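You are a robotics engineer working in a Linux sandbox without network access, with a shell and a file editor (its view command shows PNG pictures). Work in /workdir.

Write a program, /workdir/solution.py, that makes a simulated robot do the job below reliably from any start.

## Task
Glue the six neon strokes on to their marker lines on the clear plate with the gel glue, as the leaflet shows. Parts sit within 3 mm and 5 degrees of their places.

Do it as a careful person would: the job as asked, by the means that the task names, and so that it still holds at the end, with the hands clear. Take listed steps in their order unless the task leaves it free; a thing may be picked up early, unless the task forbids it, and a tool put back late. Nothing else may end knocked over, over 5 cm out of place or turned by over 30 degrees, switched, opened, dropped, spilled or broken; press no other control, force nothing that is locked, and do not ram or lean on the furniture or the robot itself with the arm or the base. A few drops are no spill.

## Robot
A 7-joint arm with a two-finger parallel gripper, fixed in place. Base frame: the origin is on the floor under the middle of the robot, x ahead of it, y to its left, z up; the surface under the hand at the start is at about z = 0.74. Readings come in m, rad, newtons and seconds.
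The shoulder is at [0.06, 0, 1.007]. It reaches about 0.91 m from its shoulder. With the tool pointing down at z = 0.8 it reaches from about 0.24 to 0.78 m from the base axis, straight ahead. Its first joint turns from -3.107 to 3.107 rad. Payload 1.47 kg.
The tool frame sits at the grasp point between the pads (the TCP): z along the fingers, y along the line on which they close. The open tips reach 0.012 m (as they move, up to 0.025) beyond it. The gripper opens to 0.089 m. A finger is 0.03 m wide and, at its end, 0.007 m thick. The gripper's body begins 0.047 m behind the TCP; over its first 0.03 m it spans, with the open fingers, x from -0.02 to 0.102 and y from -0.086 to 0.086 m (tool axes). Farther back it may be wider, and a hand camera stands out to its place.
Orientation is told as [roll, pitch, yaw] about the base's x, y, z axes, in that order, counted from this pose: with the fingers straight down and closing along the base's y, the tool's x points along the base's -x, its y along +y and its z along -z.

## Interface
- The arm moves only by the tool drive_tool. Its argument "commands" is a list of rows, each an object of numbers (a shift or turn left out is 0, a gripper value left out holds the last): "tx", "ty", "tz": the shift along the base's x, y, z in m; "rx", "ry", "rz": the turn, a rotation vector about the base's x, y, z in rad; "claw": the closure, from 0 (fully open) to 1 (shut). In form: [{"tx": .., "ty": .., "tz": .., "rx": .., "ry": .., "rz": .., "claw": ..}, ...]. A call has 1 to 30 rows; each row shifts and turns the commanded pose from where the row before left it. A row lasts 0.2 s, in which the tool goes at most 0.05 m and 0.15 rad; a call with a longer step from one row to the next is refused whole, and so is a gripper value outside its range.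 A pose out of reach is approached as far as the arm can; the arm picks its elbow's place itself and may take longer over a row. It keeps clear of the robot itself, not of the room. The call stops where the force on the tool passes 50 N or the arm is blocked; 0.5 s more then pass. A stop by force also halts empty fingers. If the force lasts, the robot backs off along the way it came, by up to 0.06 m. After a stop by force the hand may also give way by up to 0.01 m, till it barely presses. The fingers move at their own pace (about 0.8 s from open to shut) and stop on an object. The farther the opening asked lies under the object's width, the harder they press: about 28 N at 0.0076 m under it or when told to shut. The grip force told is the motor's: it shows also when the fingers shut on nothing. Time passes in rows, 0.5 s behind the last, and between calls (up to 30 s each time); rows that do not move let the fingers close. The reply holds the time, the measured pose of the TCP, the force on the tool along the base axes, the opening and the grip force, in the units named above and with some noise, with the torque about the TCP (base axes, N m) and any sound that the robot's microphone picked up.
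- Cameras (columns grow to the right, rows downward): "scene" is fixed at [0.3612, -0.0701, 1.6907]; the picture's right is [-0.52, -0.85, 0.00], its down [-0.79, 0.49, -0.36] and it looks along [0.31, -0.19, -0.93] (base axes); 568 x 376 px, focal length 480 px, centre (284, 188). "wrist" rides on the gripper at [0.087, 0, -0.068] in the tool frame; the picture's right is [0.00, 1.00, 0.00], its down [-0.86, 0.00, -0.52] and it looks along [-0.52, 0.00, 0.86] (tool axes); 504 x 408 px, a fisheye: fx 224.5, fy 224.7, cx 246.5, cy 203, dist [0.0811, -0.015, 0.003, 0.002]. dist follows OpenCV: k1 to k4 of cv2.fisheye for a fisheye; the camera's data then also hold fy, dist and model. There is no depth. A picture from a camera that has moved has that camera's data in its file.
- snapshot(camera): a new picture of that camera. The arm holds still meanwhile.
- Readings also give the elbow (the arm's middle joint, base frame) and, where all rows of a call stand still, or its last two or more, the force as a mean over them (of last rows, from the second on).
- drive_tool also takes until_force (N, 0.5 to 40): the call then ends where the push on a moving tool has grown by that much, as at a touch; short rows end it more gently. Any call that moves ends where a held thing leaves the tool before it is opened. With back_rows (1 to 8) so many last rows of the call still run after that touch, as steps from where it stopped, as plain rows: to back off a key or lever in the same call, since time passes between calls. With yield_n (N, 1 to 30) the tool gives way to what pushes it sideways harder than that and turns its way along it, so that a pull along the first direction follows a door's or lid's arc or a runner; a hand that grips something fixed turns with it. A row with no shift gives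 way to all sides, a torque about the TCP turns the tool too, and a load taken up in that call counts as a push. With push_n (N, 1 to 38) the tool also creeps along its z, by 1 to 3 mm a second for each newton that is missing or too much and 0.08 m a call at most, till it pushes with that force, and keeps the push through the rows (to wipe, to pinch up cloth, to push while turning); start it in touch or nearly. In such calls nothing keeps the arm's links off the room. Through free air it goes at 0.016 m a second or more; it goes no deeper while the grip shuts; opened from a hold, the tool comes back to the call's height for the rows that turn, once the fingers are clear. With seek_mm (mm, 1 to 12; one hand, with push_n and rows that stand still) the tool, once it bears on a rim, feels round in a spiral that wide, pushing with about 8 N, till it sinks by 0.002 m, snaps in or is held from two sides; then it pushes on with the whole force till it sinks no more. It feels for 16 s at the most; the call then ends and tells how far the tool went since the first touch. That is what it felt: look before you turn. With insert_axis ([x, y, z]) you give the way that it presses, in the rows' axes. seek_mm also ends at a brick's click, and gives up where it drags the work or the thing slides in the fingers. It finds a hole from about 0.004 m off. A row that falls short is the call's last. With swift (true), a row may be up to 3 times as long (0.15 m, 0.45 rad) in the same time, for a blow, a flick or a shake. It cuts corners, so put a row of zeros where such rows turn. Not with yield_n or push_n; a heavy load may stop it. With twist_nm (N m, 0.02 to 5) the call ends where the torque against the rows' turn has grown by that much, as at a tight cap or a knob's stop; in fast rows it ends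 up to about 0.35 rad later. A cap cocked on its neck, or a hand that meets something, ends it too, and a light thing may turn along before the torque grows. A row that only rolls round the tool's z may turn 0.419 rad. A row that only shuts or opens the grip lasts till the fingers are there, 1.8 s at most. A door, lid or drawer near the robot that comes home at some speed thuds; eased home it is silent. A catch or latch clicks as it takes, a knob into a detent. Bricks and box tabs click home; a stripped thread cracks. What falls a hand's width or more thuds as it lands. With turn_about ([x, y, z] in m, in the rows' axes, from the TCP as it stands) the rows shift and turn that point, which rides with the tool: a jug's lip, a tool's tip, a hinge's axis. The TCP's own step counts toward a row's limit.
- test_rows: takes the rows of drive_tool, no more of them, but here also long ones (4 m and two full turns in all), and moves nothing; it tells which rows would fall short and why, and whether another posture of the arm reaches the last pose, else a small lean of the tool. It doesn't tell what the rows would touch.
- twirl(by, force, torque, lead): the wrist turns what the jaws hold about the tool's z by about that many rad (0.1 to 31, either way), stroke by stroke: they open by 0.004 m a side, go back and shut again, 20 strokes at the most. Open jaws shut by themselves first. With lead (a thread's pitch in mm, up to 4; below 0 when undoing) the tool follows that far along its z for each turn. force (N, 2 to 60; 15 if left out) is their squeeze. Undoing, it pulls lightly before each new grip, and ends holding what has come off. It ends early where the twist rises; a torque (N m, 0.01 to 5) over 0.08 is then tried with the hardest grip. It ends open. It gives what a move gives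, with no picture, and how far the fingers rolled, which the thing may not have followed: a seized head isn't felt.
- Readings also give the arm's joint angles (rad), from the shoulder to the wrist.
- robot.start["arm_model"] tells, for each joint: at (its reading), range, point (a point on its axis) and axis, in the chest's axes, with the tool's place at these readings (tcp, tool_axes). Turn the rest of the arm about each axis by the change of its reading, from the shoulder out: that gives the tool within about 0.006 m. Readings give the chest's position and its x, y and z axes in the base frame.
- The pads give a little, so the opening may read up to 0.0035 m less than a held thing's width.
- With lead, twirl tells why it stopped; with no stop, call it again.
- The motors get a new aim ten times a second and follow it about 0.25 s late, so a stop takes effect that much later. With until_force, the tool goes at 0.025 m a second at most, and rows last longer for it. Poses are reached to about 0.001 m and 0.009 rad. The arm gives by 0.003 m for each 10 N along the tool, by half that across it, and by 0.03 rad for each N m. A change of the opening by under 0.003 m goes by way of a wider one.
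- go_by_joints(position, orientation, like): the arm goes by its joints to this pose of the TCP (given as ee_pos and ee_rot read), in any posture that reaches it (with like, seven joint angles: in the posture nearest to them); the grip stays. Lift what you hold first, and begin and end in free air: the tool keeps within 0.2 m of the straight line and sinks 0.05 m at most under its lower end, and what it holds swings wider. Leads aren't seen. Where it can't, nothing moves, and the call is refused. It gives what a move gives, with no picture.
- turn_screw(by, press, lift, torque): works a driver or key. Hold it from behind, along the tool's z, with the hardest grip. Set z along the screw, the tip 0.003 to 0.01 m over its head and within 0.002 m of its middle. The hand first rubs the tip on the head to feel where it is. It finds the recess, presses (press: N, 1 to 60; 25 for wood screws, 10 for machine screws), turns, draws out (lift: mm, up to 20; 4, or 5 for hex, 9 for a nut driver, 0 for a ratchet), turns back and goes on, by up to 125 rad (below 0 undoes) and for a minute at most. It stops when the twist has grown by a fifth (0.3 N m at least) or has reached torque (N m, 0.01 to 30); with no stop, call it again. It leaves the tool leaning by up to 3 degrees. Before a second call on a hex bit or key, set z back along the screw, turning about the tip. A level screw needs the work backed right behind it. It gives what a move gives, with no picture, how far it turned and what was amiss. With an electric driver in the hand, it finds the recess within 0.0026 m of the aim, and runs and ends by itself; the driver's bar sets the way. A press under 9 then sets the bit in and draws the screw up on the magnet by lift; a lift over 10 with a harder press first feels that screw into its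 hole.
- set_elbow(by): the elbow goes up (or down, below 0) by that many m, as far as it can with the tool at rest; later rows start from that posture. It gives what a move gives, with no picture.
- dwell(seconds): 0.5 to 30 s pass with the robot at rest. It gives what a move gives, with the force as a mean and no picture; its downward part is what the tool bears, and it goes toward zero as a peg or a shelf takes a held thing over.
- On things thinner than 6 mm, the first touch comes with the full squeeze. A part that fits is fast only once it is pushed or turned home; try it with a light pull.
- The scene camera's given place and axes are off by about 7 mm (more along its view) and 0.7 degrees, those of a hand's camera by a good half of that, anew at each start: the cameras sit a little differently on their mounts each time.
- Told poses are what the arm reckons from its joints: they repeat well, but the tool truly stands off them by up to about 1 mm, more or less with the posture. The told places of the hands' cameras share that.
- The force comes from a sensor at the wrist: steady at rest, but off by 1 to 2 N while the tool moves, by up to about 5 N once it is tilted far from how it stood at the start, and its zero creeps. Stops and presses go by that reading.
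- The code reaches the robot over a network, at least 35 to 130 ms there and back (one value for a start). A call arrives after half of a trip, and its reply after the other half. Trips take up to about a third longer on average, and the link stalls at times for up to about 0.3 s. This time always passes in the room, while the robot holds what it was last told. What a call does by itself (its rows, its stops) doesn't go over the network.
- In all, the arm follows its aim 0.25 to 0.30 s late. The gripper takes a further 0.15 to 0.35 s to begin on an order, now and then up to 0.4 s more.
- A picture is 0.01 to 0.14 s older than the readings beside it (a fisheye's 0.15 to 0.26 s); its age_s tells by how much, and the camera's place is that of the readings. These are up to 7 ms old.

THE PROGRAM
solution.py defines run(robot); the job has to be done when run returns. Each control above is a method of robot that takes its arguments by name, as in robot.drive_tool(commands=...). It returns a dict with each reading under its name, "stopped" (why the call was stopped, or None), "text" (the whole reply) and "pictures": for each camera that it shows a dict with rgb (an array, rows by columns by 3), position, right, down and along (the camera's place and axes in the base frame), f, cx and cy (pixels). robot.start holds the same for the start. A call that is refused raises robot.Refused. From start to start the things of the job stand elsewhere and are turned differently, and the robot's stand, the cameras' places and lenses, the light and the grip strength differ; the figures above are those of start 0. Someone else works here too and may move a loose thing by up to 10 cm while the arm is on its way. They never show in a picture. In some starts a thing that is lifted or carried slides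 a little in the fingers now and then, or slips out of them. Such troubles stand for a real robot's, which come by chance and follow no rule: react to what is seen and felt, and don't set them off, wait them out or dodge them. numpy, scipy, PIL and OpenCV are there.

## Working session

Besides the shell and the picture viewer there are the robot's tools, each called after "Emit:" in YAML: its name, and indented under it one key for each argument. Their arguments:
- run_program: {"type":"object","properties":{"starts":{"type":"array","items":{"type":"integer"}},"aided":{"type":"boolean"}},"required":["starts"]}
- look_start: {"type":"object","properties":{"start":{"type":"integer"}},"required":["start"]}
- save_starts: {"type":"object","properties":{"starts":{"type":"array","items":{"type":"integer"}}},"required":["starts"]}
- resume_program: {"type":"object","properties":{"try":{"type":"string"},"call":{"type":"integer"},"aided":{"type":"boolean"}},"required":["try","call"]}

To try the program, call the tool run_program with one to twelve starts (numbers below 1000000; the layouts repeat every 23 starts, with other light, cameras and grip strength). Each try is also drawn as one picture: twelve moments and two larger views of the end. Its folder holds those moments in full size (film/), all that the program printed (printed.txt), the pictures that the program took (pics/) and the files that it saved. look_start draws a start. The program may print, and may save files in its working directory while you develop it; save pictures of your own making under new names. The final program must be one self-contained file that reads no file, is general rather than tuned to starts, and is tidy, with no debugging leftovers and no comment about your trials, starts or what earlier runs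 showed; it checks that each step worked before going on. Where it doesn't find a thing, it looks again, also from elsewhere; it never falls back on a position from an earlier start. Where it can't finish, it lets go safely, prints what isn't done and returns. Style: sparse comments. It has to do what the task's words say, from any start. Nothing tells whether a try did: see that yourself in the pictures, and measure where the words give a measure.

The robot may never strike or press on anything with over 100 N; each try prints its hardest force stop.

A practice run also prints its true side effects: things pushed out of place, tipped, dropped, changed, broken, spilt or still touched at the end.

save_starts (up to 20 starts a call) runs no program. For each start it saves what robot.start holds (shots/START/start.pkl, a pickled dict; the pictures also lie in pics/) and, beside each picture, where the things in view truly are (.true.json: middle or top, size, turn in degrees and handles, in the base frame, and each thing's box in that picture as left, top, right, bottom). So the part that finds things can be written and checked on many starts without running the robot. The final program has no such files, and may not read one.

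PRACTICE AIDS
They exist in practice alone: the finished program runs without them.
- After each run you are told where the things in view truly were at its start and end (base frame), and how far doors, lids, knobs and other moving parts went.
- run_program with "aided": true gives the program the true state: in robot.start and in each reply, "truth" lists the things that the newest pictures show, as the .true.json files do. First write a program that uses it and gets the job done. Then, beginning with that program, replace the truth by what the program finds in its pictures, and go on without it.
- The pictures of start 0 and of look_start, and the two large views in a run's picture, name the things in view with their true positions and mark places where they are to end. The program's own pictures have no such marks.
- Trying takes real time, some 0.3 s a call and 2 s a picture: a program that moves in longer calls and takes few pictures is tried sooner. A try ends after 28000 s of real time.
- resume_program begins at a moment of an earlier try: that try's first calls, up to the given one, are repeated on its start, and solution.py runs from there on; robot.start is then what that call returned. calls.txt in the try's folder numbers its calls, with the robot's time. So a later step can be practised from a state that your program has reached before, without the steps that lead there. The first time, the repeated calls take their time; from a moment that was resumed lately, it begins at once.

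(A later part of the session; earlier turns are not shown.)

```bash
cd /workdir; ls; ls src dev; wc -l src/*.py; cat dev/build.sh; cat src/10_head.py src/20_view.py
```

```text
bak
dev
pics
runs
shots
solution.py
src
start0
dev:
base.py
build.sh
cam.py
dbg.py
exp_bond.py
exp_bond2.py
exp_bond3.py
exp_bond4.py
exp_post.py
exp_survey.py
load.py
mont.py
ov.py
pv.py
sum.py
t1.py
t10.py
t11.py
t12.py
t13.py
t14.py
t15.py
t16.py
t17.py
t18.py
t19.py
t2.py
t20.py
t21.py
t22.py
t23.py
t24.py
t25.py
t26.py
t27.py
t28.py
t29.py
t3.py
t30.py
t31.py
t32.py
t33.py
t34.py
t35.py
t36.py
t37.py
t4.py
t5.py
t6.py
t7.py
t8.py
t9.py

src:
10_head.py
20_view.py
30_strokes.py
35_things.py
50_arm.py
60_room.py
70_job.py
  236 src/10_head.py
  213 src/20_view.py
  152 src/30_strokes.py
   64 src/35_things.py
  165 src/50_arm.py
  202 src/60_room.py
  445 src/70_job.py
 1477 total
#!/bin/bash
# build.sh [final | extra.py ...]
cd /workdir
python3 - "$@" <<'P'
import sys,glob
final=sys.argv[1:]==['final']
files=sorted(glob.glob('src/*.py'))+([] if final else ['dev/dbg.py']+sys.argv[1:])
text='\n\n\n'.join(open(f).read().strip('\n') for f in files)+'\n'
if final: text=''.join(l for l in text.splitlines(True) if not l.rstrip().endswith('# dbg'))
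open('solution.py','w').write(text)
P
python3 -c "exec(open('/workdir/solution.py').read())"
"""Glue the six neon strokes of the cocktail sign on to their marker lines."""
from copy import copy
from functools import cached_property, lru_cache
from itertools import islice

import cv2
import numpy as np
from scipy.ndimage import map_coordinates
from scipy.optimize import least_squares
from scipy.spatial import cKDTree
from scipy.spatial.transform import Rotation

MM = 0.001
UP = np.array([0.0, 0.0, 1.0])
TABLE_Z = 0.74
PLATE_RISE = 7 * MM
SHOULDER = np.array([0.06, 0.0, 1.007])
MAX_OPENING = 0.0888


class Trouble(Exception):
    """A step did not work."""


# ---------------------------------------------------------------- geometry

def pose(position=(0, 0, 0), rotation=None):
    T = np.eye(4)
    T[:3, 3] = position
    if rotation is not None:
        T[:3, :3] = rotation
    return T


def turn(axis, angle):
    return Rotation.from_euler(axis, angle).as_matrix()


def flat_pose(x, y, z, yaw):
    return pose((x, y, z), turn("z", yaw))


def nudge(v):
    return pose(v[:3], Rotation.from_rotvec(v[3:6]).as_matrix())


def inverse(T):
    return pose(-T[:3, :3].T @ T[:3, 3], T[:3, :3].T)


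def apply(T, points):
    return np.asarray(points) @ T[:3, :3].T + T[:3, 3]


def shifted(T, by):
    return pose(T[:3, 3] + by, T[:3, :3])


def yaw_of(T):
    return np.arctan2(T[1, 0], T[0, 0])


def wrap(angle):
    return (angle + np.pi) % (2 * np.pi) - np.pi


def norm(v):
    return np.linalg.norm(v, axis=-1)


def at_height(xy, z):
    xy = np.asarray(xy, float)
    return np.concatenate([xy, np.broadcast_to(z, xy.shape[:-1])[..., None]], axis=-1)


DOWN = np.diag([-1.0, 1.0, -1.0])


def hand(position, yaw, lean=0.0):
    """Tool pose; the camera looks along yaw, and lean swings the fingertips that way."""
    return pose(position, turn("z", yaw) @ turn("y", -lean) @ DOWN)


def bearing(position):
    return np.arctan2(position[1] - SHOULDER[1], position[0] - SHOULDER[0])


def outward(position):
    a = bearing(position)
    return np.array([np.cos(a), np.sin(a), 0.0])


# ---------------------------------------------------------------- the sign

def arc(centre, radius, angles):
    return np.asarray(centre) + radius * np.c_[np.cos(angles), np.sin(angles)]


def bent(a, b, c, radius):
    a, b, c = (np.array(p, float) for p in (a, b, c))
    u, v = (a - b) / norm(a - b), (c - b) / norm(c - b)
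    half = np.arccos(u @ v) / 2
    centre = b + (u + v) / norm(u + v) * radius / np.sin(half)
    first, last = (np.arctan2(*(b + w * radius / np.tan(half) - centre)[::-1]) for w in (u, v))
    return np.vstack([a, arc(centre, radius, first + wrap(last - first) * np.linspace(0, 1, 6)), c])


HALF_WIDTH, HEIGHT = 4 * MM, 16 * MM
LEVELS = np.array([0, 3, 6, 9, 12, 13.2, 14.3, 15.2, 15.8]) * MM
SEEN_HIGHER = 0.8 * MM  # the foot's edge is lost in shadow


def half_width(z):
    return np.sqrt(np.maximum(HALF_WIDTH ** 2 - np.maximum(z - HEIGHT + HALF_WIDTH, 0) ** 2, 0))


class Stroke:
    """A wall with a round top. Its frame is the plate's, moved to the middle of its foot.

    dots are shares of its length. A hold is a place on the wall (mm from the start, or from the end
    if below 0) or, across the curl, a direction and a shift."""

    def __init__(self, name, colour, line_mm, dots, holds):
        self.name, self.colour = name, colour
        line = np.array(line_mm, float) * MM
        self.runs = np.r_[0, np.cumsum(norm(np.diff(line, axis=0)))]
        self.length = self.runs[-1]
        self.straight = len(line) == 2
        self.line = line
        middle = self.along(np.linspace(0, self.length, 50))[0].mean(0)
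        self.line = line - middle
        self.home = pose(at_height(middle, 0))
        self.homes = [self.home, self.home @ flat_pose(0, 0, 0, np.pi)] if self.straight else [self.home]
        self.dots = np.array(dots) * self.length
        self.holds = [self._wall_hold(h * MM) if np.isscalar(h) else self._span_hold(*h) for h in holds]
        self.spine = self.along(np.linspace(0, self.length, int(self.length / (2 * MM)) + 1))[0]
        self.core = at_height(self.spine[1:-1], HEIGHT / 2)
        self.hull = self.skin([0.0], 5 * MM)

    def _wall_hold(self, s):
        p, t = self.along(s % self.length)
        return flat_pose(*p, 0, np.arctan2(t[1], t[0])), 2 * HALF_WIDTH

    def _span_hold(self, degrees, shift_mm):
        centre = at_height(CURL_CENTRE * MM, 0) - self.home[:3, 3]
        place = pose(centre, turn("z", np.radians(degrees + 90))) @ pose((shift_mm * MM, 0, 0))
        return place, 2 * (CURL_RADIUS * MM + HALF_WIDTH)

    def along(self, s):
        def point(q):
            return np.stack([np.interp(q, self.runs, self.line[:, k]) for k in (0, 1)], axis=-1)

        tangent = point(s + 1.5 * MM) - point(s - 1.5 * MM)
        return point(s), tangent / norm(tangent)[..., None]

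    def offsets(self, xy):
        """How far points lie aside of the line, and beyond its ends."""
        legs = np.diff(self.line, axis=0) / np.diff(self.runs)[:, None]
        starts = self.line[:-1]
        ahead = xy @ legs.T - (starts * legs).sum(1)
        normals = legs[:, ::-1] * [1, -1]
        aside = xy @ normals.T - (starts * normals).sum(1)
        gaps = np.hypot(aside, ahead - np.clip(ahead, 0, np.diff(self.runs)))
        leg = gaps.argmin(-1)[..., None]
        gap, aside, run = (np.take_along_axis(a, leg, -1)[..., 0] for a in (gaps, aside, ahead + self.runs[:-1]))
        beyond = np.maximum(-run, run - self.length)
        return np.where(beyond > 0, np.abs(aside), gap), beyond

    def gaps(self, origin, rays):
        """How far these rays pass by; below 0 where they meet the stroke."""
        sink = np.maximum(-rays[:, 2:], 0.05)
        runs = (origin[2] - SEEN_HIGHER - LEVELS) / sink
        aside, beyond = self.offsets(origin[:2] + rays[:, None, :2] * runs[..., None])
        return np.maximum(aside - half_width(LEVELS), beyond).min(1)

    def on_cut_end(self, origin, rays):
        """Which of these rays meet one of the cut ends, where the colour is broken by the wires."""
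        hit = np.zeros(len(rays), bool)
        for p, t, side in zip(*self.along(np.array([0, self.length])), (-1, 1)):
            end = inverse(flat_pose(*p, 0, np.arctan2(*(side * t)[::-1])))
            o, d = apply(end, origin), rays @ end[:3, :3].T
            q = o + d * (o[0] / np.maximum(-d[:, :1], 1e-6))
            hit |= (o[0] > 0) & (np.abs(q[:, 1]) < 6 * MM) & (np.abs(q[:, 2] - 4 * MM) < 8 * MM)
        return hit

    def could_cover(self, points):
        return 0.6 < np.sqrt(points.var(0).sum() / self.spine.var(0).sum()) < 1.9

    def rough_yaw(self, points):
        return min(np.radians(np.arange(0, 360, 8)),
                   key=lambda a: (cKDTree(self.spine).query(points @ turn("z", a)[:2, :2])[0] ** 2).sum())

    def skin(self, levels, step=1.5 * MM):
        p, t = self.along(np.linspace(0, self.length, int(self.length / step) + 1))
        n = t[:, ::-1] * [1, -1]
        return np.vstack([at_height(p + side * half_width(z) * n, z) for z in levels for side in (-1, 1)])


CURL_CENTRE, CURL_RADIUS = np.array([-58.0, 52.0]), 21
STROKES = [
    Stroke("blue vee", "blue", bent((-58, 25), (0, -33), (58, 25), 12), (0.12, 0.5, 0.88), (42, -42, 22, -22)),
    Stroke("long blue stroke", "blue", [(-62, 40), (62, 40)], (0.2, 0.5, 0.8), (62, 45, -45, 25, -25)),
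    Stroke("short green stroke", "green", [(0, -38), (0, -72)], (0.27, 0.73), (17,)),
    Stroke("long green stroke", "green", [(-36, -83), (36, -83)], (0.2, 0.8), (36, 13, -13, 8, -8)),
    Stroke("orange curl", "orange", arc(CURL_CENTRE, CURL_RADIUS, np.radians(np.linspace(-5, 205, 15))),
           (0.25, 0.75), ((10, 0), (12, 5), (14, 7))),
    Stroke("pink hook", "pink", bent((12, 50), (28, 78), (66, 84), 15), (0.3, 0.8), (-15, -11, 10, 13, 16)),
]


class Bottle:
    """The glue bottle's yellow body between two heights. Its frame is at the nozzle's tip."""
    name, colour = "glue bottle", "yellow"
    RADIUS, TOP, ROUNDING = 12.7 * MM, 97 * MM, 4 * MM

    def __init__(self, low, high):
        self.low, self.high = low, high
        self.core = at_height(np.zeros((12, 2)), np.linspace(low + 6 * MM, self.TOP - 6 * MM, 12))
        self.hull = np.vstack([(0, 0, 0), at_height(arc((0, 0), self.RADIUS, np.arange(6)), low)])

    def gaps(self, origin, rays):
        nearest = -(rays[:, :2] @ origin[:2]) / np.maximum(norm(rays[:, :2]) ** 2, 0.01)
        p = origin + rays[:, None] * (nearest[:, None] + np.linspace(-0.04, 0.04, 81))[..., None]
        q = np.stack([norm(p[..., :2]) - self.RADIUS, p[..., 2] - self.high], axis=-1) + self.ROUNDING
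        rounded = norm(np.maximum(q, 0)) + np.minimum(q.max(-1), 0) - self.ROUNDING
        return np.maximum(rounded, self.low - p[..., 2]).min(1)

    def could_cover(self, points):
        return 10 * MM < np.sqrt(points.var(0).sum()) < 80 * MM

    def rough_yaw(self, points):
        return 0.0


BOTTLE, BOTTLE_IN_HOLDER = Bottle(31.8 * MM, 95 * MM), Bottle(46 * MM, Bottle.TOP)
HOLDER_FLOOR, HOLDER_DEPTH = 12 * MM, 48 * MM
# ---------------------------------------------------------------- pictures

def told_place(picture):
    u, _, vt = np.linalg.svd(np.array([picture[k] for k in ("right", "down", "along")], float).T)
    return pose(picture["position"], u @ vt)


class View:
    """A picture with its camera. mount is the shared correction of that camera's told pose."""

    def __init__(self, picture, told, mount):
        self.rgb = np.asarray(picture["rgb"])
        self.told, self.mount = told, mount
        self.focal = np.array([picture["f"], picture.get("fy", picture["f"])], float)
        self.centre = np.array([picture["cx"], picture["cy"]], float)
        self.fisheye = np.array(picture["dist"], float) if picture.get("model") == "fisheye" else None
        self.size = np.array(self.rgb.shape[1::-1])

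    @property
    def camera(self):
        return self.told @ nudge(self.mount)

    @cached_property
    def table_light(self):
        return np.percentile(self.rgb[::4, ::4].max(2), 75)

    @cached_property
    def shade(self):
        return cv2.GaussianBlur(self.rgb.astype(np.float32), (0, 0), 0.6).max(2) / self.table_light

    @cached_property
    def chroma(self):
        """Red against green and blue against both, where 0 is the table's tint."""
        log = np.log(cv2.GaussianBlur(self.rgb.astype(np.float32), (0, 0), 0.6) + 6)
        chroma = log @ np.array([[1, -0.5], [-1, -0.5], [0, 1]], np.float32)
        return chroma - np.median(chroma[self.shade > 0.4][::7], axis=0)

    def _stretch(self, angle):
        return 1 + angle ** 2 * np.polyval(self.fisheye[::-1], angle ** 2)

    def project(self, points):
        q = apply(inverse(self.camera), points)
        if self.fisheye is None:
            return q[..., :2] / np.maximum(q[..., 2:], 1e-3) * self.focal + self.centre
        r = norm(q[..., :2]) + 1e-12
        angle = np.minimum(np.arctan2(r, q[..., 2]), 1.6)
        return q[..., :2] * (angle * self._stretch(angle) / r)[..., None] * self.focal + self.centre

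    def local_rays(self, pixels):
        m = (np.asarray(pixels, float) - self.centre) / self.focal
        r = norm(m) + 1e-12
        angle = np.arctan(r)
        if self.fisheye is not None:
            for _ in range(10):
                angle = r / self._stretch(angle)
        return at_height(m * (np.sin(angle) / r)[..., None], np.cos(angle))

    def rays(self, pixels):
        return self.local_rays(pixels) @ self.camera[:3, :3].T

    def on_level(self, pixels, z):
        origin, d = self.camera[:3, 3], self.rays(pixels)
        return origin + d * ((z - origin[2]) / np.minimum(d[..., 2:], -0.02))

    def sample(self, image, pixels):
        return map_coordinates(image, [pixels[..., 1], pixels[..., 0]], order=1, mode="nearest")

    def warp(self, image, points):
        pixels = self.project(points).astype(np.float32)
        return cv2.remap(image, pixels[..., 0], pixels[..., 1], cv2.INTER_LINEAR)


# ---------------------------------------------------------------- the plate

AREA_LOW, AREA_HIGH = np.array([0.15, -0.8]), np.array([1.1, 0.8])


def area_grid(step, z):
    x, y = (np.arange(AREA_LOW[k], AREA_HIGH[k], step) for k in (0, 1))
    return at_height(np.stack(np.meshgrid(x, y, indexing="ij"), axis=-1), z)


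def spot_plate(view):
    """Match the marker drawing in a picture seen from above; gives (score, x, y, yaw)."""
    step, half = 2 * MM, 62
    grid = area_grid(step, TABLE_Z + PLATE_RISE)
    top = view.warp(view.rgb[..., 1].astype(np.float32), grid) + 4
    ground = cv2.morphologyEx(top, cv2.MORPH_CLOSE, np.ones((7, 7)))
    dark = cv2.GaussianBlur(np.clip(1 - top / ground - 0.1, 0, 0.5), (0, 0), 1.6)
    dark += np.random.default_rng(0).normal(0, 0.01, dark.shape).astype(np.float32)

    def match(yaw, image, corner):
        template = np.zeros((2 * half + 1,) * 2, np.float32)
        for s in STROKES:
            p = apply(flat_pose(0, 0, 0, yaw) @ s.home, at_height(s.line, 0))[:, 1::-1] / step + half
            cv2.polylines(template, [np.int32(p * 16)], False, 1.0, 2, shift=4)
        scores = cv2.matchTemplate(image, cv2.GaussianBlur(template, (0, 0), 1.6), cv2.TM_CCOEFF_NORMED)
        return scores.max(), corner + np.unravel_index(scores.argmax(), scores.shape), yaw

    _, cell, yaw = max((match(a, dark, np.zeros(2, int)) for a in np.radians(np.arange(0, 360, 6))),
                       key=lambda m: m[0])
    corner = np.maximum(cell - 5, 0)
    patch = dark[corner[0]:cell[0] + 2 * half + 6, corner[1]:cell[1] + 2 * half + 6]
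    score, cell, yaw = max((match(yaw + a, patch, corner) for a in np.radians(np.arange(-4, 5))),
                           key=lambda m: m[0])
    return (score, *(AREA_LOW + (cell + half) * step), yaw)


def line_probes(stroke):
    """Points on a marker line, the way to search from each, and which of them are its ends."""
    p, t = stroke.along(np.arange(4 * MM, stroke.length - 3 * MM, 4 * MM))
    ends, out = stroke.along(np.array([0, stroke.length]))
    return (np.vstack([p, ends]) + stroke.home[:2, 3],
            np.vstack([t[:, ::-1] * [1, -1], out * [[-1], [1]]]),
            np.arange(len(p) + 2) >= len(p))


def dark_line_offset(profile, is_end):
    """Index of a dark line's middle, or of its end, in a profile with 0.25 mm steps."""
    if is_end:
        dark, light = np.median(profile[:12]), profile[-20:-8]
        level = (dark + np.median(light)) / 2
        k = np.argmax(profile > level)
        if dark > 0.55 * np.median(light) or light.min() < 0.8 * np.median(light) or k < 8:
            return None
        return k - (profile[k] - level) / (profile[k] - profile[k - 1])
    k = np.argmin(profile[10:-10]) + 10
    dim, bright = sorted((profile[:k].max(), profile[k:].max()))
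    if profile[k] >= 0.55 * dim or dim < 0.7 * bright:
        return None
    level = (profile[k] + dim) / 2
    a, b = k - np.argmax(profile[k::-1] > level), k + np.argmax(profile[k:] > level)
    a = a + (profile[a] - level) / (profile[a] - profile[a + 1])
    b = b - (profile[b] - level) / (profile[b] - profile[b - 1])
    return (a + b) / 2 if 14 < b - a < 28 else None


def line_marks(view, plate, strokes):
    """Where the bare lines show in a picture: plate points, search ways and camera rays."""
    points, ways, is_end = (np.concatenate(a) for a in zip(*map(line_probes, strokes)))
    steps = np.arange(-32, 33) * 0.25 * MM
    pixels = view.project(apply(plate, at_height(points[:, None] + ways[:, None] * steps[:, None], 0)))
    profiles = view.sample(view.rgb[..., 1].astype(float), pixels)
    sharp = norm(pixels[:, -1] - pixels[:, 0]) > 8
    inside = np.all((pixels > 0) & (pixels < view.size - 1), axis=(1, 2))
    found, seen = [], []
    for i in np.flatnonzero(sharp & inside):
        k = dark_line_offset(profiles[i], is_end[i])
        if k is not None:
            found.append(i)
            seen.append([np.interp(k, np.arange(len(steps)), pixels[i, :, c]) for c in (0, 1)])
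    return points[found], ways[found], view.local_rays(np.reshape(seen, (-1, 2)))


def line_misfit(camera, plate, marks):
    points, ways, rays = marks
    T = inverse(plate) @ camera
    d = rays @ T[:3, :3].T
    hit = T[:2, 3] - d[:, :2] * T[2, 3] / d[:, 2:]
    return ((hit - points) * ways).sum(1) / MM


def slide_on_lines(view, plate, strokes):
    """The plate pose, shifted by up to 2 cm to where this picture shows its lines."""
    points, ways, is_end = (np.concatenate(a) for a in zip(*map(line_probes, strokes)))
    span = np.arange(-20, 21, 2) * MM
    shifts = np.stack(np.meshgrid(span, span), axis=-1).reshape(-1, 1, 2)
    left, middle, right = (
        np.log(view.sample(view.rgb[..., 1] + 8.0, view.project(apply(plate, at_height(
            points[~is_end] + side * ways[~is_end] + shifts, 0))))) for side in (-6 * MM, 0, 6 * MM))
    score = np.clip(np.minimum(left, right) - middle, 0, 1).sum(1)
    return plate @ pose(at_height(shifts[score.argmax(), 0], 0))


def calibrate(views, plate, level_known):
    """Fit the plate's pose and the wrist camera's mount to the lines in several pictures."""
    mount, level = views[0].mount, plate[2, 3]
    for k in range(4):
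        marks = [line_marks(v, plate if k else slide_on_lines(v, plate, STROKES), STROKES) for v in views]

        def unpack(x):
            return x[:6], plate @ flat_pose(*x[6:])

        def misfit(x):
            m, p = unpack(x)
            prior = np.r_[m / np.repeat([0.02, 0.04], 3), (p[2, 3] - level) / (0.02 * MM if level_known else 0.01)]
            return np.concatenate([line_misfit(v.told @ nudge(m), p, k) for v, k in zip(views, marks)] + [prior])

        fit = least_squares(misfit, np.r_[mount, np.zeros(4)], loss="soft_l1", f_scale=0.3, x_scale=MM)
        mount[:], plate = unpack(fit.x)
    good = int((np.abs(fit.fun) < 0.6).sum())
    if good < 40 * len(views) or good < 0.75 * len(fit.fun):
        raise Trouble("the marker lines do not show clearly")
    return plate


def track_plate(view, plate, strokes):
    """The plate's pose, trimmed by the lines of these strokes, and how many marks bear it out."""
    spread = np.array([1.5 * MM, 1.5 * MM, 0.004])
    marks = line_marks(view, plate, strokes)

    def place(x):
        return plate @ flat_pose(*(x * spread)[:2], 0, x[2] * spread[2])

    fit = least_squares(lambda x: np.r_[line_misfit(view.camera, place(x), marks), x / 2], np.zeros(3),
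                        loss="soft_l1", f_scale=0.3)
    return place(fit.x), int((np.abs(fit.fun[:-3]) < 0.7).sum())


def dot_shows(view, plate, stroke, s):
    """Whether the line is covered by something pale at this place."""
    spots = stroke.along(s + np.arange(-3, 4) * MM)[0]
    return view.sample(view.shade, view.project(apply(plate @ stroke.home, at_height(spots, MM)))).max() > 0.55
```

```bash
cd /workdir; cat src/30_strokes.py src/35_things.py
```

```text
# ---------------------------------------------------------------- finding coloured things

TINTS = {"blue": (-0.45, 0.65), "green": (-0.62, -0.08), "pink": (0.52, 0.1), "orange": (0.5, -0.8),
         "yellow": (0.13, -1.3)}


def colour_mask(view, colour, closing):
    tint = np.array(TINTS[colour])
    along, across = (view.chroma @ w / (tint @ tint) for w in (tint, tint[::-1] * [1, -1]))
    mask = (along > 0.42) & (np.abs(across) < 0.1 + 0.22 * along)
    return cv2.morphologyEx(mask.astype(np.uint8), cv2.MORPH_CLOSE, np.ones((closing, closing), np.uint8))


def trace(view, contour):
    """Outline pixels moved to the middle of their colour step, and which may be a hiding thing's edge."""
    way = (np.roll(contour, -2, 0) - np.roll(contour, 2, 0))[:, ::-1] * [-1, 1]
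    way = way / (norm(way)[:, None] + 1e-6)
    pixels = (contour[:, None] + way[:, None] * np.arange(-1.5, 4.1, 0.5)[:, None]).astype(np.float32)
    profile = cv2.remap(view.rgb.astype(np.float32), pixels[..., 0], pixels[..., 1], cv2.INTER_LINEAR)
    apart = norm(profile - profile[:, -1:])
    apart /= apart[:, :7].max(1, keepdims=True) + 1e-6
    reach = np.clip(0.5 * np.clip(2 * apart[:, 1:] - 0.5, 0, 1).sum(1) - 1.25, -0.5, 2.5)
    light = profile.max(2) / view.table_light
    doubtful = (light[:, -3:].min(1) < 0.3) | (light[:, 4:].min(1) < np.minimum(0.25, 0.7 * light[:, 0]))
    doubtful |= np.any((contour < 3) | (contour > view.size - 4), axis=1)
    return contour + way * np.where(doubtful, 0, reach)[:, None], doubtful


def contours(mask):
    found = cv2.findContours(mask, cv2.RETR_EXTERNAL, cv2.CHAIN_APPROX_NONE)[0]
    return [c[:, 0] for c in found if cv2.contourArea(c) >= 10]


class Outline:
    """The edge of some coloured spots in one picture, for fitting a shape to."""

    def __init__(self, view, mask, spots):
        pixels, doubtful = (np.concatenate(a) for a in zip(*(trace(view, c) for c in spots)))
        every = len(pixels) // 250 + 1
        self.view, self.mask, self.origin = view, mask, view.camera[:3, 3]
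        self.rays, self.doubtful = view.rays(pixels[::every]), doubtful[::every]

    def gaps(self, shape, T):
        return shape.gaps(apply(inverse(T), self.origin), self.rays @ T[:3, :3])

    def keep(self, chosen):
        self.rays, self.doubtful = self.rays[chosen], self.doubtful[chosen]

    def fit(self, shape, start, spread, pivot=np.eye(4)):
        """The best pose near start; spread tells how far it may be shifted and turned in the pivot's frame."""
        free = np.flatnonzero(spread)
        weight = np.sqrt(max(len(self.rays) / 60, 1))

        def place(x):
            step = np.zeros(6)
            step[free] = x[1:] * np.asarray(spread)[free]
            return start @ pivot @ nudge(step) @ inverse(pivot)

        def misfit(x):
            gaps = self.gaps(shape, place(x)) / MM - 0.3 * x[0]
            gaps = np.where(self.doubtful, np.maximum(gaps - 0.3, 0), gaps)
            return np.r_[gaps / (0.25 + gaps ** 2) ** 0.25 * 2, weight * x]

        return place(least_squares(misfit, np.zeros(len(free) + 1), xtol=1e-3, ftol=1e-3, max_nfev=25).x)

    def agreement(self, shape, T):
        """0 to 1: the share of the outline that lies on the shape's, times that of the shape in colour."""
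        allowed = 0.5 * MM + 0.8 * norm(T[:3, 3] - self.origin) / self.view.focal[0]
        on_edge = np.abs(self.gaps(shape, T)[~self.doubtful]) < allowed
        core = self.view.project(apply(T, shape.core))
        coloured = self.view.sample(self.mask, core) > 0
        lit = self.view.sample(self.view.shade, core) > 0.3
        return on_edge.sum() / (len(on_edge) + 1) * coloured.sum() / max((coloured | lit).sum(), 1)


ON_LEVEL = (0.02, 0.02, 0, 0, 0, 0.5)
UPRIGHT = (0.01, 0.01, 0, 0, 0, 0)
SAGGED = (0.1 * MM, 0.4 * MM, 0.01, 0.004, 0, 0.01)
SWUNG = (1 * MM, 0.4 * MM, 0.01, 0.004, 0.1, 0)


def sightings(shape, view, z):
    """(score, pose) for each spot that could be this shape, standing at height z."""
    mask, found = colour_mask(view, shape.colour, 3), []
    for spot in contours(mask):
        points = view.on_level(spot[::len(spot) // 100 + 1], z + shape.core[:, 2].mean())[:, :2]
        middle = points.mean(0)
        if norm(middle - SHOULDER[:2]) > 1.0 or not shape.could_cover(points - middle):
            continue
        outline = Outline(view, mask, [spot])
        T = outline.fit(shape, flat_pose(*middle, z, shape.rough_yaw(points - middle)), ON_LEVEL)
        found.append((outline.agreement(shape, T) * (1 - outline.doubtful.mean()), T))
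    return found


def find(shape, views, z):
    """Where the pictures agree that the shape stands, or None."""
    seen = [s for view in views for s in sightings(shape, view, z) if s[0] > 0.5]

    def support(sighting):
        return sum(score ** 4 for score, T in seen if norm(T[:3, 3] - sighting[1][:3, 3]) < 8 * MM) + sighting[0]

    best = max(seen, key=support, default=None)
    return best[1] if best and support(best) > 1.2 else None


def refit(shape, view, start, spread, others=(), pivot=np.eye(4)):
    """(agreement, pose) of a shape that is expected near start; others are look-alikes with their poses."""
    mask = colour_mask(view, shape.colour, 7)
    core = cKDTree(view.project(apply(start, shape.core)))
    spots = [c for c in contours(mask) if core.query(c)[0].min() < 40]
    if not spots:
        return 0.0, start
    outline, T = Outline(view, mask, spots), start
    for other, place in others:
        if other.colour == shape.colour:
            outline.keep(outline.gaps(other, place) > 1.5 * MM)
    for limit in (12 * MM, 4 * MM):
        outline.keep(outline.gaps(shape, T) < limit)
        if (~outline.doubtful).sum() < 12:
            return 0.0, start
        T = outline.fit(shape, start if limit > 5 * MM else T, spread, pivot)
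        if spread is ON_LEVEL:
            outline.doubtful |= shape.on_cut_end(apply(inverse(T), outline.origin), outline.rays @ T[:3, :3])
    return outline.agreement(shape, T), T


def mismatch(stroke, view, T, others):
    """The area (pixels) where the picture belies the stroke's pose: its colour outside it, or none inside."""
    corners = view.project(apply(T, stroke.skin([0.0, HEIGHT], 5 * MM)))
    low, high = (np.clip(c, 0, view.size - 1).astype(int) for c in (corners.min(0) - 25, corners.max(0) + 25))
    pixels = np.stack(np.meshgrid(*(np.arange(a, b + 1, 2) for a, b in zip(low, high))), axis=-1)
    rays, window = view.rays(pixels.reshape(-1, 2)), (pixels[..., 1], pixels[..., 0])

    def gaps(shape, place):
        return shape.gaps(apply(inverse(place), view.camera[:3, 3]), rays @ place[:3, :3]).reshape(pixels.shape[:2])

    gap, coloured = gaps(stroke, T), colour_mask(view, stroke.colour, 9)[window] > 0
    spots = cv2.connectedComponents(coloured.astype(np.uint8))[1]
    extra = np.isin(spots, spots[coloured & (gap < 0)]) & (gap > 2 * MM)
    for other, place in others:
        if other.colour == stroke.colour:
            extra &= gaps(other, place) > 2.5 * MM
    missing = (gap < -1.5 * MM) & ~coloured & (view.shade[window] > 0.45)
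    return 4 * int(cv2.morphologyEx((extra | missing).astype(np.uint8), cv2.MORPH_OPEN, np.ones((2, 2))).sum())


def pinch_of(shape, in_hand):
    """The frame, in the thing's own, in which it can sag and swing between the pads."""
    tool = inverse(in_hand)
    spot = shape.core[norm(shape.core - apply(tool, (0, 0, 0.015))).argmin()]
    return flat_pose(*spot, np.arctan2(-tool[0, 1], tool[1, 1]))
# ---------------------------------------------------------------- finding the other things

LEAFLET_WIDTH, LEAFLET_HEIGHT, LEAFLET_SLOPE = 0.42, 0.265, 0.625
CELL = 4 * MM


def find_holder(views, z):
    """The holder's floor, where the sight lines to the bottle in it cross; None if that is not seen."""
    T = find(BOTTLE_IN_HOLDER, views, z)
    if T is None:
        return None
    rows, offsets = [np.eye(2) / 20], [np.zeros(2)]
    for view in views:
        score, seen = refit(BOTTLE_IN_HOLDER, view, T, UPRIGHT)
        sight = seen[:2, 3] - view.camera[:2, 3]
        if score > 0.7:
            rows.append(np.array([sight[::-1] * [1, -1], sight / 6]) / (sight @ sight))
            offsets.append(rows[-1] @ (seen - T)[:2, 3])
    return pose(T[:3, 3] + at_height(np.linalg.lstsq(np.vstack(rows), np.concatenate(offsets), rcond=None)[0], 0))


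def past_the_hand(views):
    """1 at the pixels that the hand leaves free in these wrist pictures."""
    hidden = np.percentile([v.shade for v in views], 80, axis=0) < 0.4
    hidden[int(0.84 * len(hidden)):] = True
    return cv2.erode((~hidden).astype(np.float32), np.ones((9, 9)), borderValue=0)


def bare_table(views):
    """Which cells of area_grid some picture shows to be bare table."""
    grid, free = area_grid(CELL, TABLE_Z), past_the_hand(views)
    bare = [v.warp(free * (v.shade > 0.55) * (norm(v.chroma) < 0.3), grid) > 0.5 for v in views]
    return np.any(bare, axis=0)


def find_leaflets(views, plate):
    """Poses of the leaflets' lower edges: where print on a leaning plane agrees between the pictures."""
    free = past_the_hand(views)
    images = [np.dstack([np.log(v.shade + 0.1), free]) for v in views]
    xs, ys = plate[0, 3] + np.arange(0.1, 0.4, CELL), plate[1, 3] + np.arange(-0.8, 0.8, CELL)
    y, h = np.meshgrid(ys, np.arange(0.03, 0.2, CELL))

    def likeness(x):
        marks = []
        for view, image in zip(views, images):
            face = view.warp(image, np.stack([x + h * LEAFLET_SLOPE, y, TABLE_Z + h], axis=-1))
            soft = cv2.GaussianBlur(face, (0, 0), 2)
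            marks.append(np.tanh(8 * (face[..., 0] - soft[..., 0])) * (soft[..., 1] > 0.97))
        return (np.sum(marks, 0) ** 2 - np.square(marks).sum(0)).mean(0)

    ridge = np.array([likeness(x) for x in xs], np.float32)
    ridge = np.clip(ridge - cv2.blur(ridge, (1, 11)), -0.3, 0.3)
    half, yaws, scores = int(LEAFLET_WIDTH / 2 / CELL), np.radians(np.arange(-15, 16)), []
    for yaw in yaws:
        edge = np.zeros((2 * half + 1,) * 2, np.float32)
        ends = half + np.outer([-1, 1], [np.cos(yaw), -np.sin(yaw)]) * half
        cv2.polylines(edge, [np.int32(ends * 16)], False, 1.0, shift=4)
        scores.append(cv2.filter2D(ridge, -1, edge / edge.sum(), borderType=cv2.BORDER_CONSTANT))
    scores, found = np.array(scores), []
    while scores.max() > 0.09:
        k, i, j = np.unravel_index(scores.argmax(), scores.shape)
        found.append(flat_pose(xs[i], ys[j], TABLE_Z, yaws[k]))
        scores[:, :, max(j - 2 * half, 0):j + 2 * half] = 0
    return found
```

```bash
cd /workdir; cat src/50_arm.py src/60_room.py
```

```text
# ---------------------------------------------------------------- the arm

def spare_reach(T):
    """How much the arm could still stretch at this tool pose."""
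    flange = T[..., :3, 3] - 0.247 * T[..., :3, 2] - SHOULDER
    along = (flange * T[..., :3, 2]).sum(-1)
    across = np.sqrt(np.maximum(norm(flange) ** 2 - along ** 2, 0))
    return 0.649 - np.hypot(along, across - 0.076)


def to_polar(T):
    """Radius, bearing, height, tilt (two parts) and winding of a tool pose, about the first joint.

    The last joint can't wind through 0, where the camera points at the robot."""
    b = bearing(T[:3, 3])
    R = turn("z", -b) @ T[:3, :3] @ DOWN
    tilt = np.cross(UP, R[:, 2])
    tilt *= np.arccos(np.clip(R[2, 2], -1, 1)) / (norm(tilt) + 1e-12)
    winding = yaw_of(Rotation.from_rotvec(-tilt).as_matrix() @ R) % (2 * np.pi)
    return np.array([norm(T[:2, 3] - SHOULDER[:2]), b, T[2, 3], tilt[0], tilt[1], winding])


def from_polar(v):
    position = [SHOULDER[0] + v[0] * np.cos(v[1]), SHOULDER[1] + v[0] * np.sin(v[1]), v[2]]
    tilt = Rotation.from_rotvec([v[3], v[4], 0]).as_matrix()
    return pose(position, turn("z", v[1]) @ tilt @ turn("z", v[5]) @ DOWN)


def within_reach(T, spare=0.012):
    for _ in range(60):
        if spare_reach(T) >= spare:
            break
        T = shifted(T, -4 * MM * outward(T[:3, 3]))
    return T


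def sweep(start, end, height, pull):
    """Poses from one polar pose to another, raised to height and pulled towards the robot between."""
    span = np.abs(end - start)
    n = int(np.ceil(max(np.hypot(span[0], span[1] * max(start[0], end[0])) / 0.04,
                        (abs(end[5] + end[1] - start[5] - start[1]) + norm(span[3:5])) / 0.125, 1)))
    poses = []
    for share in np.linspace(0, 1, n + 1):
        v = start + share * (end - start)
        v[0] = min(v[0], max(max(start[0], end[0]) - pull, 0.4))
        v[2] = max(v[2], height)
        poses.append(within_reach(from_polar(v)))
    return poses


def change(A, B):
    return np.r_[B[:3, 3] - A[:3, 3], Rotation.from_matrix(B[:3, :3] @ A[:3, :3].T).as_rotvec()]


def in_steps(poses, step):
    """The way through these poses, cut into steps that fit a row."""
    way = poses[:1]
    for A, B in zip(poses, poses[1:]):
        d = change(A, B)
        n = int(np.ceil(max(norm(d[:3]) / step, norm(d[3:]) / 0.14) - 1e-6))
        way += [pose(A[:3, 3] + d[:3] * k / n, Rotation.from_rotvec(d[3:] * k / n).as_matrix() @ A[:3, :3])
                for k in range(1, n + 1)]
    return way


def rows_for(poses):
    return [dict(zip(("tx", "ty", "tz", "rx", "ry", "rz"), change(A, B).tolist())) for A, B in zip(poses, poses[1:])]


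def claw(opening):
    return float(np.clip(1 - opening / MAX_OPENING, 0, 1))


class Arm:
    def __init__(self, robot):
        self.robot = robot
        self.reading = robot.start
        self.aim = self.tool
        self.mounts = {"wrist": np.zeros(6), "scene": np.zeros(6)}
        self.on_hand = inverse(self.tool) @ told_place(robot.start["pictures"]["wrist"])

    @property
    def tool(self):
        return pose(self.reading["ee_pos"], turn("xyz", self.reading["ee_rot"]) @ DOWN)

    @property
    def opening(self):
        return self.reading["opening"]

    @property
    def time(self):
        return self.reading["time_s"]

    @property
    def polar(self):
        v = to_polar(self.aim)
        v[5] += 2 * np.pi * np.round((np.pi - self.reading["joint angles"][6] - v[5]) / (2 * np.pi))
        return v

    def view(self, picture, camera):
        told = self.tool @ self.on_hand if camera == "wrist" else told_place(picture)
        return View(picture, told, self.mounts[camera])

    def look(self, camera="wrist"):
        return dbg_look(self, camera)  # dbg
        return self.view(self.robot.snapshot(camera=camera)["pictures"][camera], camera)

    def wait(self, seconds):
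        self.reading = self.robot.dwell(seconds=seconds)
        return np.array(self.reading["mean force"])

    def follow(self, poses, step=0.045, opening=None, rest=0, **options):
        """Drive through the poses, then rest for some rows; tells whether the arm got there."""
        rows = rows_for(in_steps([self.aim] + poses, step)) + [{"tz": 0.0} for _ in range(rest)] or [{"tz": 0.0}]
        if opening is not None:
            rows[0]["claw"] = claw(opening)
        self.aim = poses[-1]
        for k in range(0, len(rows), 30):
            self.reading = self.robot.drive_tool(commands=rows[k:k + 30], **options)
            if self.reading["stopped"]:
                break
        off = change(self.aim, self.tool)
        failed = bool(self.reading["stopped"]) or norm(off[:3]) > 4 * MM or norm(off[3:]) > 0.03
        if failed:
            self.aim = self.tool if norm(off[3:]) > 0.03 else shifted(self.aim, off[:3])
        return not failed

    def move(self, poses, step=0.045, **options):
        if not self.follow(poses, step, **options):
            raise Trouble(f"the arm did not get there ({self.reading['stopped'] or 'out of reach'})")

    def rise(self, height, **options):
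        self.move([shifted(self.aim, height * UP)], 0.02, **options)

    def feel(self, goal, force=2.0, step=2.5 * MM):
        """Go gently towards the goal; tells whether something was touched."""
        return not self.follow([goal], step, until_force=force)

    def seek_down(self):
        """Feel round on a rim for the hole."""
        self.reading = self.robot.drive_tool(commands=[{"tz": 0.0}] * 3, push_n=5, seek_mm=5, insert_axis=[0, 0, -1])
        self.aim = self.tool

    def refold(self, T):
        """Go by the joints into the plain posture, elbow up."""
        v = to_polar(T)
        self.reading = self.robot.go_by_joints(
            position=T[:3, 3].tolist(), like=[v[1], 0.2, 0.0, 1.8, 0.0, 1.1, np.pi - v[5]],
            orientation=Rotation.from_matrix(T[:3, :3] @ DOWN).as_euler("xyz").tolist())
        self.aim = self.tool

    def can_follow(self, poses):
        picks = [self.aim] + poses[::-1][::len(poses) // 30 + 1][::-1]
        return "fall short" not in self.robot.test_rows(commands=rows_for(picks))["text"]

    def settle(self, point, goal):
        """Trim the aim until this point of the tool frame stands at the goal."""
        for _ in range(2):
            error = goal - apply(self.tool, point)
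            if norm(error) < 0.7 * MM:
                break
            self.move([shifted(self.aim, 0.8 * error)])

    def fingers(self, opening):
        self.reading = self.robot.drive_tool(commands=[{"claw": claw(opening)}])
# ---------------------------------------------------------------- the room and the hand in it

PLATE_HALF = np.array([0.112, 0.117])
CLUTTER_HEIGHT = 30 * MM
TIP_RISE, FINGER_HALF = 5 * MM, 15 * MM


def finger_reach(opening):
    return 0.025 - 0.013 * (max(opening - 0.015, 0) / (MAX_OPENING - 0.015)) ** 2


def box_points(x, y, z, step):
    sides = [np.linspace(a, b, int(np.ceil((b - a) / step)) + 1) for a, b in (x, y, z)]
    p = np.stack(np.meshgrid(*sides), axis=-1).reshape(-1, 3)
    return p[np.any((p == p.min(0)) | (p == p.max(0)), axis=1)]


@lru_cache
def hand_points(opening):
    half, tip = opening / 2, finger_reach(opening)
    wing = max(0.065, half + 0.044)
    finger = np.vstack([box_points((-FINGER_HALF, FINGER_HALF), (half, half + 0.0065), (0, tip), 5 * MM),
                        box_points((-0.01, 0.01), (half, half + 0.013), (-0.012, tip - 0.011), 7 * MM),
                        box_points((-0.018, 0.018), (half, half + 0.02), (-0.042, -0.012), 0.015)])
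    return np.vstack([finger, finger * [1, -1, 1],
                      box_points((-0.02, 0.02), (-wing, wing), (-0.077, -0.044), 0.012),
                      box_points((-0.035, 0.035), (-0.068, 0.068), (-0.12, -0.077), 0.02),
                      box_points((0.02, 0.104), (-0.03, 0.03), (-0.1, -0.047), 0.02),
                      box_points((-0.055, 0.055), (-0.055, 0.055), (-0.32, -0.12), 0.04)])


class Room:
    """What stands where."""

    def __init__(self, plate, holder, leaflets, bare):
        self.plate, self.holder, self.leaflets = plate, holder, leaflets
        self.strokes = {}
        self.bare = bare
        self.to_clutter = None

    @property
    def table(self):
        return self.plate[2, 3] - PLATE_RISE

    def with_stroke(self, stroke, T):
        room = copy(self)
        room.strokes = {**self.strokes, stroke: T}
        return room

    def note_clutter(self):
        """Whatever is neither bare table nor one of the known things counts as low clutter."""
        grid = area_grid(CELL, self.table)
        known = np.all(np.abs(apply(inverse(self.plate), grid)[..., :2]) < PLATE_HALF + CELL, axis=-1)
        for stroke, T in self.strokes.items():
            known |= stroke.offsets(apply(inverse(T), grid)[..., :2])[0] < 12 * MM
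        self.bare |= known
        clutter = cv2.morphologyEx((~self.bare).astype(np.uint8), cv2.MORPH_OPEN, np.ones((3, 3), np.uint8))
        self.to_clutter = (cv2.distanceTransform(1 - clutter, cv2.DIST_L2, 5) - 1) * CELL

    def clearance(self, points, ignore=()):
        """The least room between these points and anything, beyond a margin that suits that thing."""
        h = points[:, 2] - self.table
        gaps = [h.min() - 1.2 * MM]
        for leaflet in self.leaflets:
            p = apply(inverse(leaflet), points)
            face = (h * LEAFLET_SLOPE - p[:, 0]) / np.hypot(1, LEAFLET_SLOPE)
            gaps.append(np.max([face - 5 * MM, np.abs(p[:, 1]) - LEAFLET_WIDTH / 2 - 0.03,
                                h - LEAFLET_HEIGHT - 0.01], axis=0).min())
        aside = norm(points[:, :2] - self.holder[:2, 3])
        gaps.append(np.maximum(aside - 0.026, h - HOLDER_FLOOR - HOLDER_DEPTH - 2 * MM).min())
        if BOTTLE not in ignore:
            gaps.append(np.maximum(aside - 0.021, h - HOLDER_FLOOR - BOTTLE.TOP - 8 * MM).min())
        low, h = points[h < 0.06], h[h < 0.06]
        if len(low):
            outside = (np.abs(apply(inverse(self.plate), low)[:, :2]) - PLATE_HALF).max(1)
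            gaps.append(np.maximum(outside, h - PLATE_RISE - 1.5 * MM).min())
            cells = ((low[:, :2] - AREA_LOW) / CELL).T
            gaps.append(np.maximum(map_coordinates(self.to_clutter, cells, order=1), h - CLUTTER_HEIGHT).min())
            for stroke, T in self.strokes.items():
                p = apply(inverse(T), low)
                p = p[norm(p) < 0.1]
                if stroke not in ignore and len(p):
                    aside, beyond = stroke.offsets(p[:, :2])
                    gaps.append(np.max([aside - HALF_WIDTH, beyond, p[:, 2] - HEIGHT], axis=0).min() - 1.5 * MM)
        return min(gaps)

    def allows(self, T, opening, ignore=(), rise=0.0):
        """Whether the hand can stand at T, and go straight up from there by rise."""
        top = shifted(T, rise * UP)
        if min(spare_reach(T), spare_reach(top)) < 0.012 or not 0.25 < to_polar(T)[5] < 2 * np.pi - 0.25:
            return False
        return all(self.clearance(apply(P, hand_points(opening)), ignore) >= 0 for P in (T, top))


# ---------------------------------------------------------------- choosing grips

LEANS = (0, 0.15, 0.3, 0.45, 0.6, -0.15, -0.3, -0.45, -0.6)
ROLLS = (0.15, -0.15, 0.3, -0.3, 0.4, -0.4, 0.5, -0.5)
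LIFT = 0.04
BOTTLE_GRIP_HEIGHT, BOTTLE_LIFT = 0.084, 0.06


class Grip:
    """A way to hold a stroke. Rolled, the hand takes it from the side and tips it part of the way into line."""

    def __init__(self, stroke, rank, flip, lean, roll=0.0):
        place, self.width = stroke.holds[rank]
        self.stroke, self.roll = stroke, roll
        self.spread, self.slack = self.width + (0.009 if roll else 0.014), self.width + 0.005
        tip, slant, band = finger_reach(self.width), abs(lean), 5 * MM
        ahead = min(band / max(np.tan(slant), 1e-6), 2 * FINGER_HALF / np.cos(slant) - band * np.tan(slant))
        corner = -np.copysign((ahead - band * np.tan(slant)) / 2, lean)
        rise = TIP_RISE - 2 * MM * min(slant / 0.3, 1)
        lowest = np.array([np.copysign(FINGER_HALF, lean), 0, tip])
        self.place = place @ flat_pose(0, 0, 0, flip)
        self.upright = hand((corner, 0, rise), 0, lean) @ pose(-lowest)
        self.cost = 0.25 * rank + 2.5 * slant + 6 * abs(roll)

    def rolled(self, T, roll, opening):
        if not roll:
            return T @ self.place @ self.upright
        tool = pose((0, 0, HEIGHT / 2), turn("x", roll)) @ pose((0, 0, -HEIGHT / 2)) @ self.upright
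        sunk = min(apply(tool, hand_points(opening))[:, 2].min() - 1.5 * MM, 0)
        return T @ self.place @ shifted(tool, -sunk * UP)

    def taking(self, T):
        return self.rolled(T, self.roll, self.spread)

    def holding(self, T):
        """The tool's pose when it holds the stroke standing at T."""
        return self.rolled(T, 0.65 * self.roll, self.slack)

    def can_take(self, room, T):
        return room.allows(self.taking(T), self.spread, [self.stroke] if self.roll else [], LIFT)

    def can_leave(self, room, T):
        return room.allows(self.holding(T), self.slack, [self.stroke], LIFT)


def grips(stroke, rolls=(0.0,)):
    return [Grip(stroke, rank, flip, lean, roll) for rank in range(len(stroke.holds))
            for flip in (0, np.pi) for lean in LEANS for roll in rolls]


def placing_ways(room, stroke):
    """Each grip and home with which the stroke can be stood on its line."""
    return [(grip, home) for grip in grips(stroke) for home in stroke.homes
            if grip.can_leave(room, room.plate @ home)]


def direct_way(room, ways, T):
    """The best of these ways that can also take the stroke at T, or None."""
    def cost(way):
        grip, home = way
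        return grip.cost + 0.12 * abs(to_polar(grip.taking(T))[5] - to_polar(grip.holding(room.plate @ home))[5])

    return next((way for way in sorted(ways, key=cost) if way[0].can_take(room, T)), None)


def free_spots(room, stroke, near):
    """Bare places on the table in easy reach, the nearest first."""
    b = bearing(room.plate[:3, 3])
    spots = [from_polar([r, b + a, room.table, 0, 0, 1])[:3, 3]
             for r in np.arange(0.38, 0.65, 0.04) for a in np.arange(-0.8, 0.81, 0.08)]
    reach = norm(stroke.spine).max() + 0.035
    disc = at_height(np.vstack([arc((0, 0), r, np.arange(0, 6.28, 0.2)) for r in np.arange(0, reach, 0.008)]), 4 * MM)
    spots.sort(key=lambda p: norm(p - near) + norm(p - room.plate[:3, 3]))
    return (p for p in spots if room.clearance(p + disc, [stroke]) > 0)


def resting_place(room, stroke, ways, can_leave, near):
    """A pose on the table where the stroke can be left and then taken to its line; None if there is none."""
    for spot in islice(free_spots(room, stroke, near), 6):
        for yaw in np.radians([0, 30, -30, 60, -60, 90, -90, 120, -120, 150, -150, 180]):
            T = pose(spot, room.plate[:3, :3] @ turn("z", yaw))
            if can_leave(T) and direct_way(room.with_stroke(stroke, T), ways, T):
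                return T
    return None


def staging_way(room, stroke, ways, T):
    """A grip that takes the stroke at T and a better place to leave it."""
    takers = (g for g in sorted(grips(stroke, (0.0, *ROLLS)), key=lambda g: g.cost) if g.can_take(room, T))
    for grip in islice(takers, 5):
        rest = resting_place(room, stroke, ways, lambda R: grip.can_leave(room, R), T[:3, 3])
        if rest is not None:
            return grip, rest
    raise Trouble(f"the {stroke.name} lies where the hand cannot take it")


def bottle_ways(room, dots):
    """Hand poses, in the bottle's frame, and windings that reach the holder and all these dots."""
    for lean in np.arange(0.4, 0.95, 0.05):
        grip = hand((0, 0, BOTTLE_GRIP_HEIGHT), 0, lean)
        for winding in (0.3, -0.3, 0.6, -0.6):
            if all(room.allows(bottle_at(p, winding) @ grip, 0.05, [BOTTLE], rise)
                   for p, rise in [(room.holder[:3, 3], BOTTLE_LIFT)] + [(p, LIFT) for p in dots]):
                yield grip, winding


def bottle_at(tip, winding):
    return flat_pose(*tip, bearing(tip) + winding)
```

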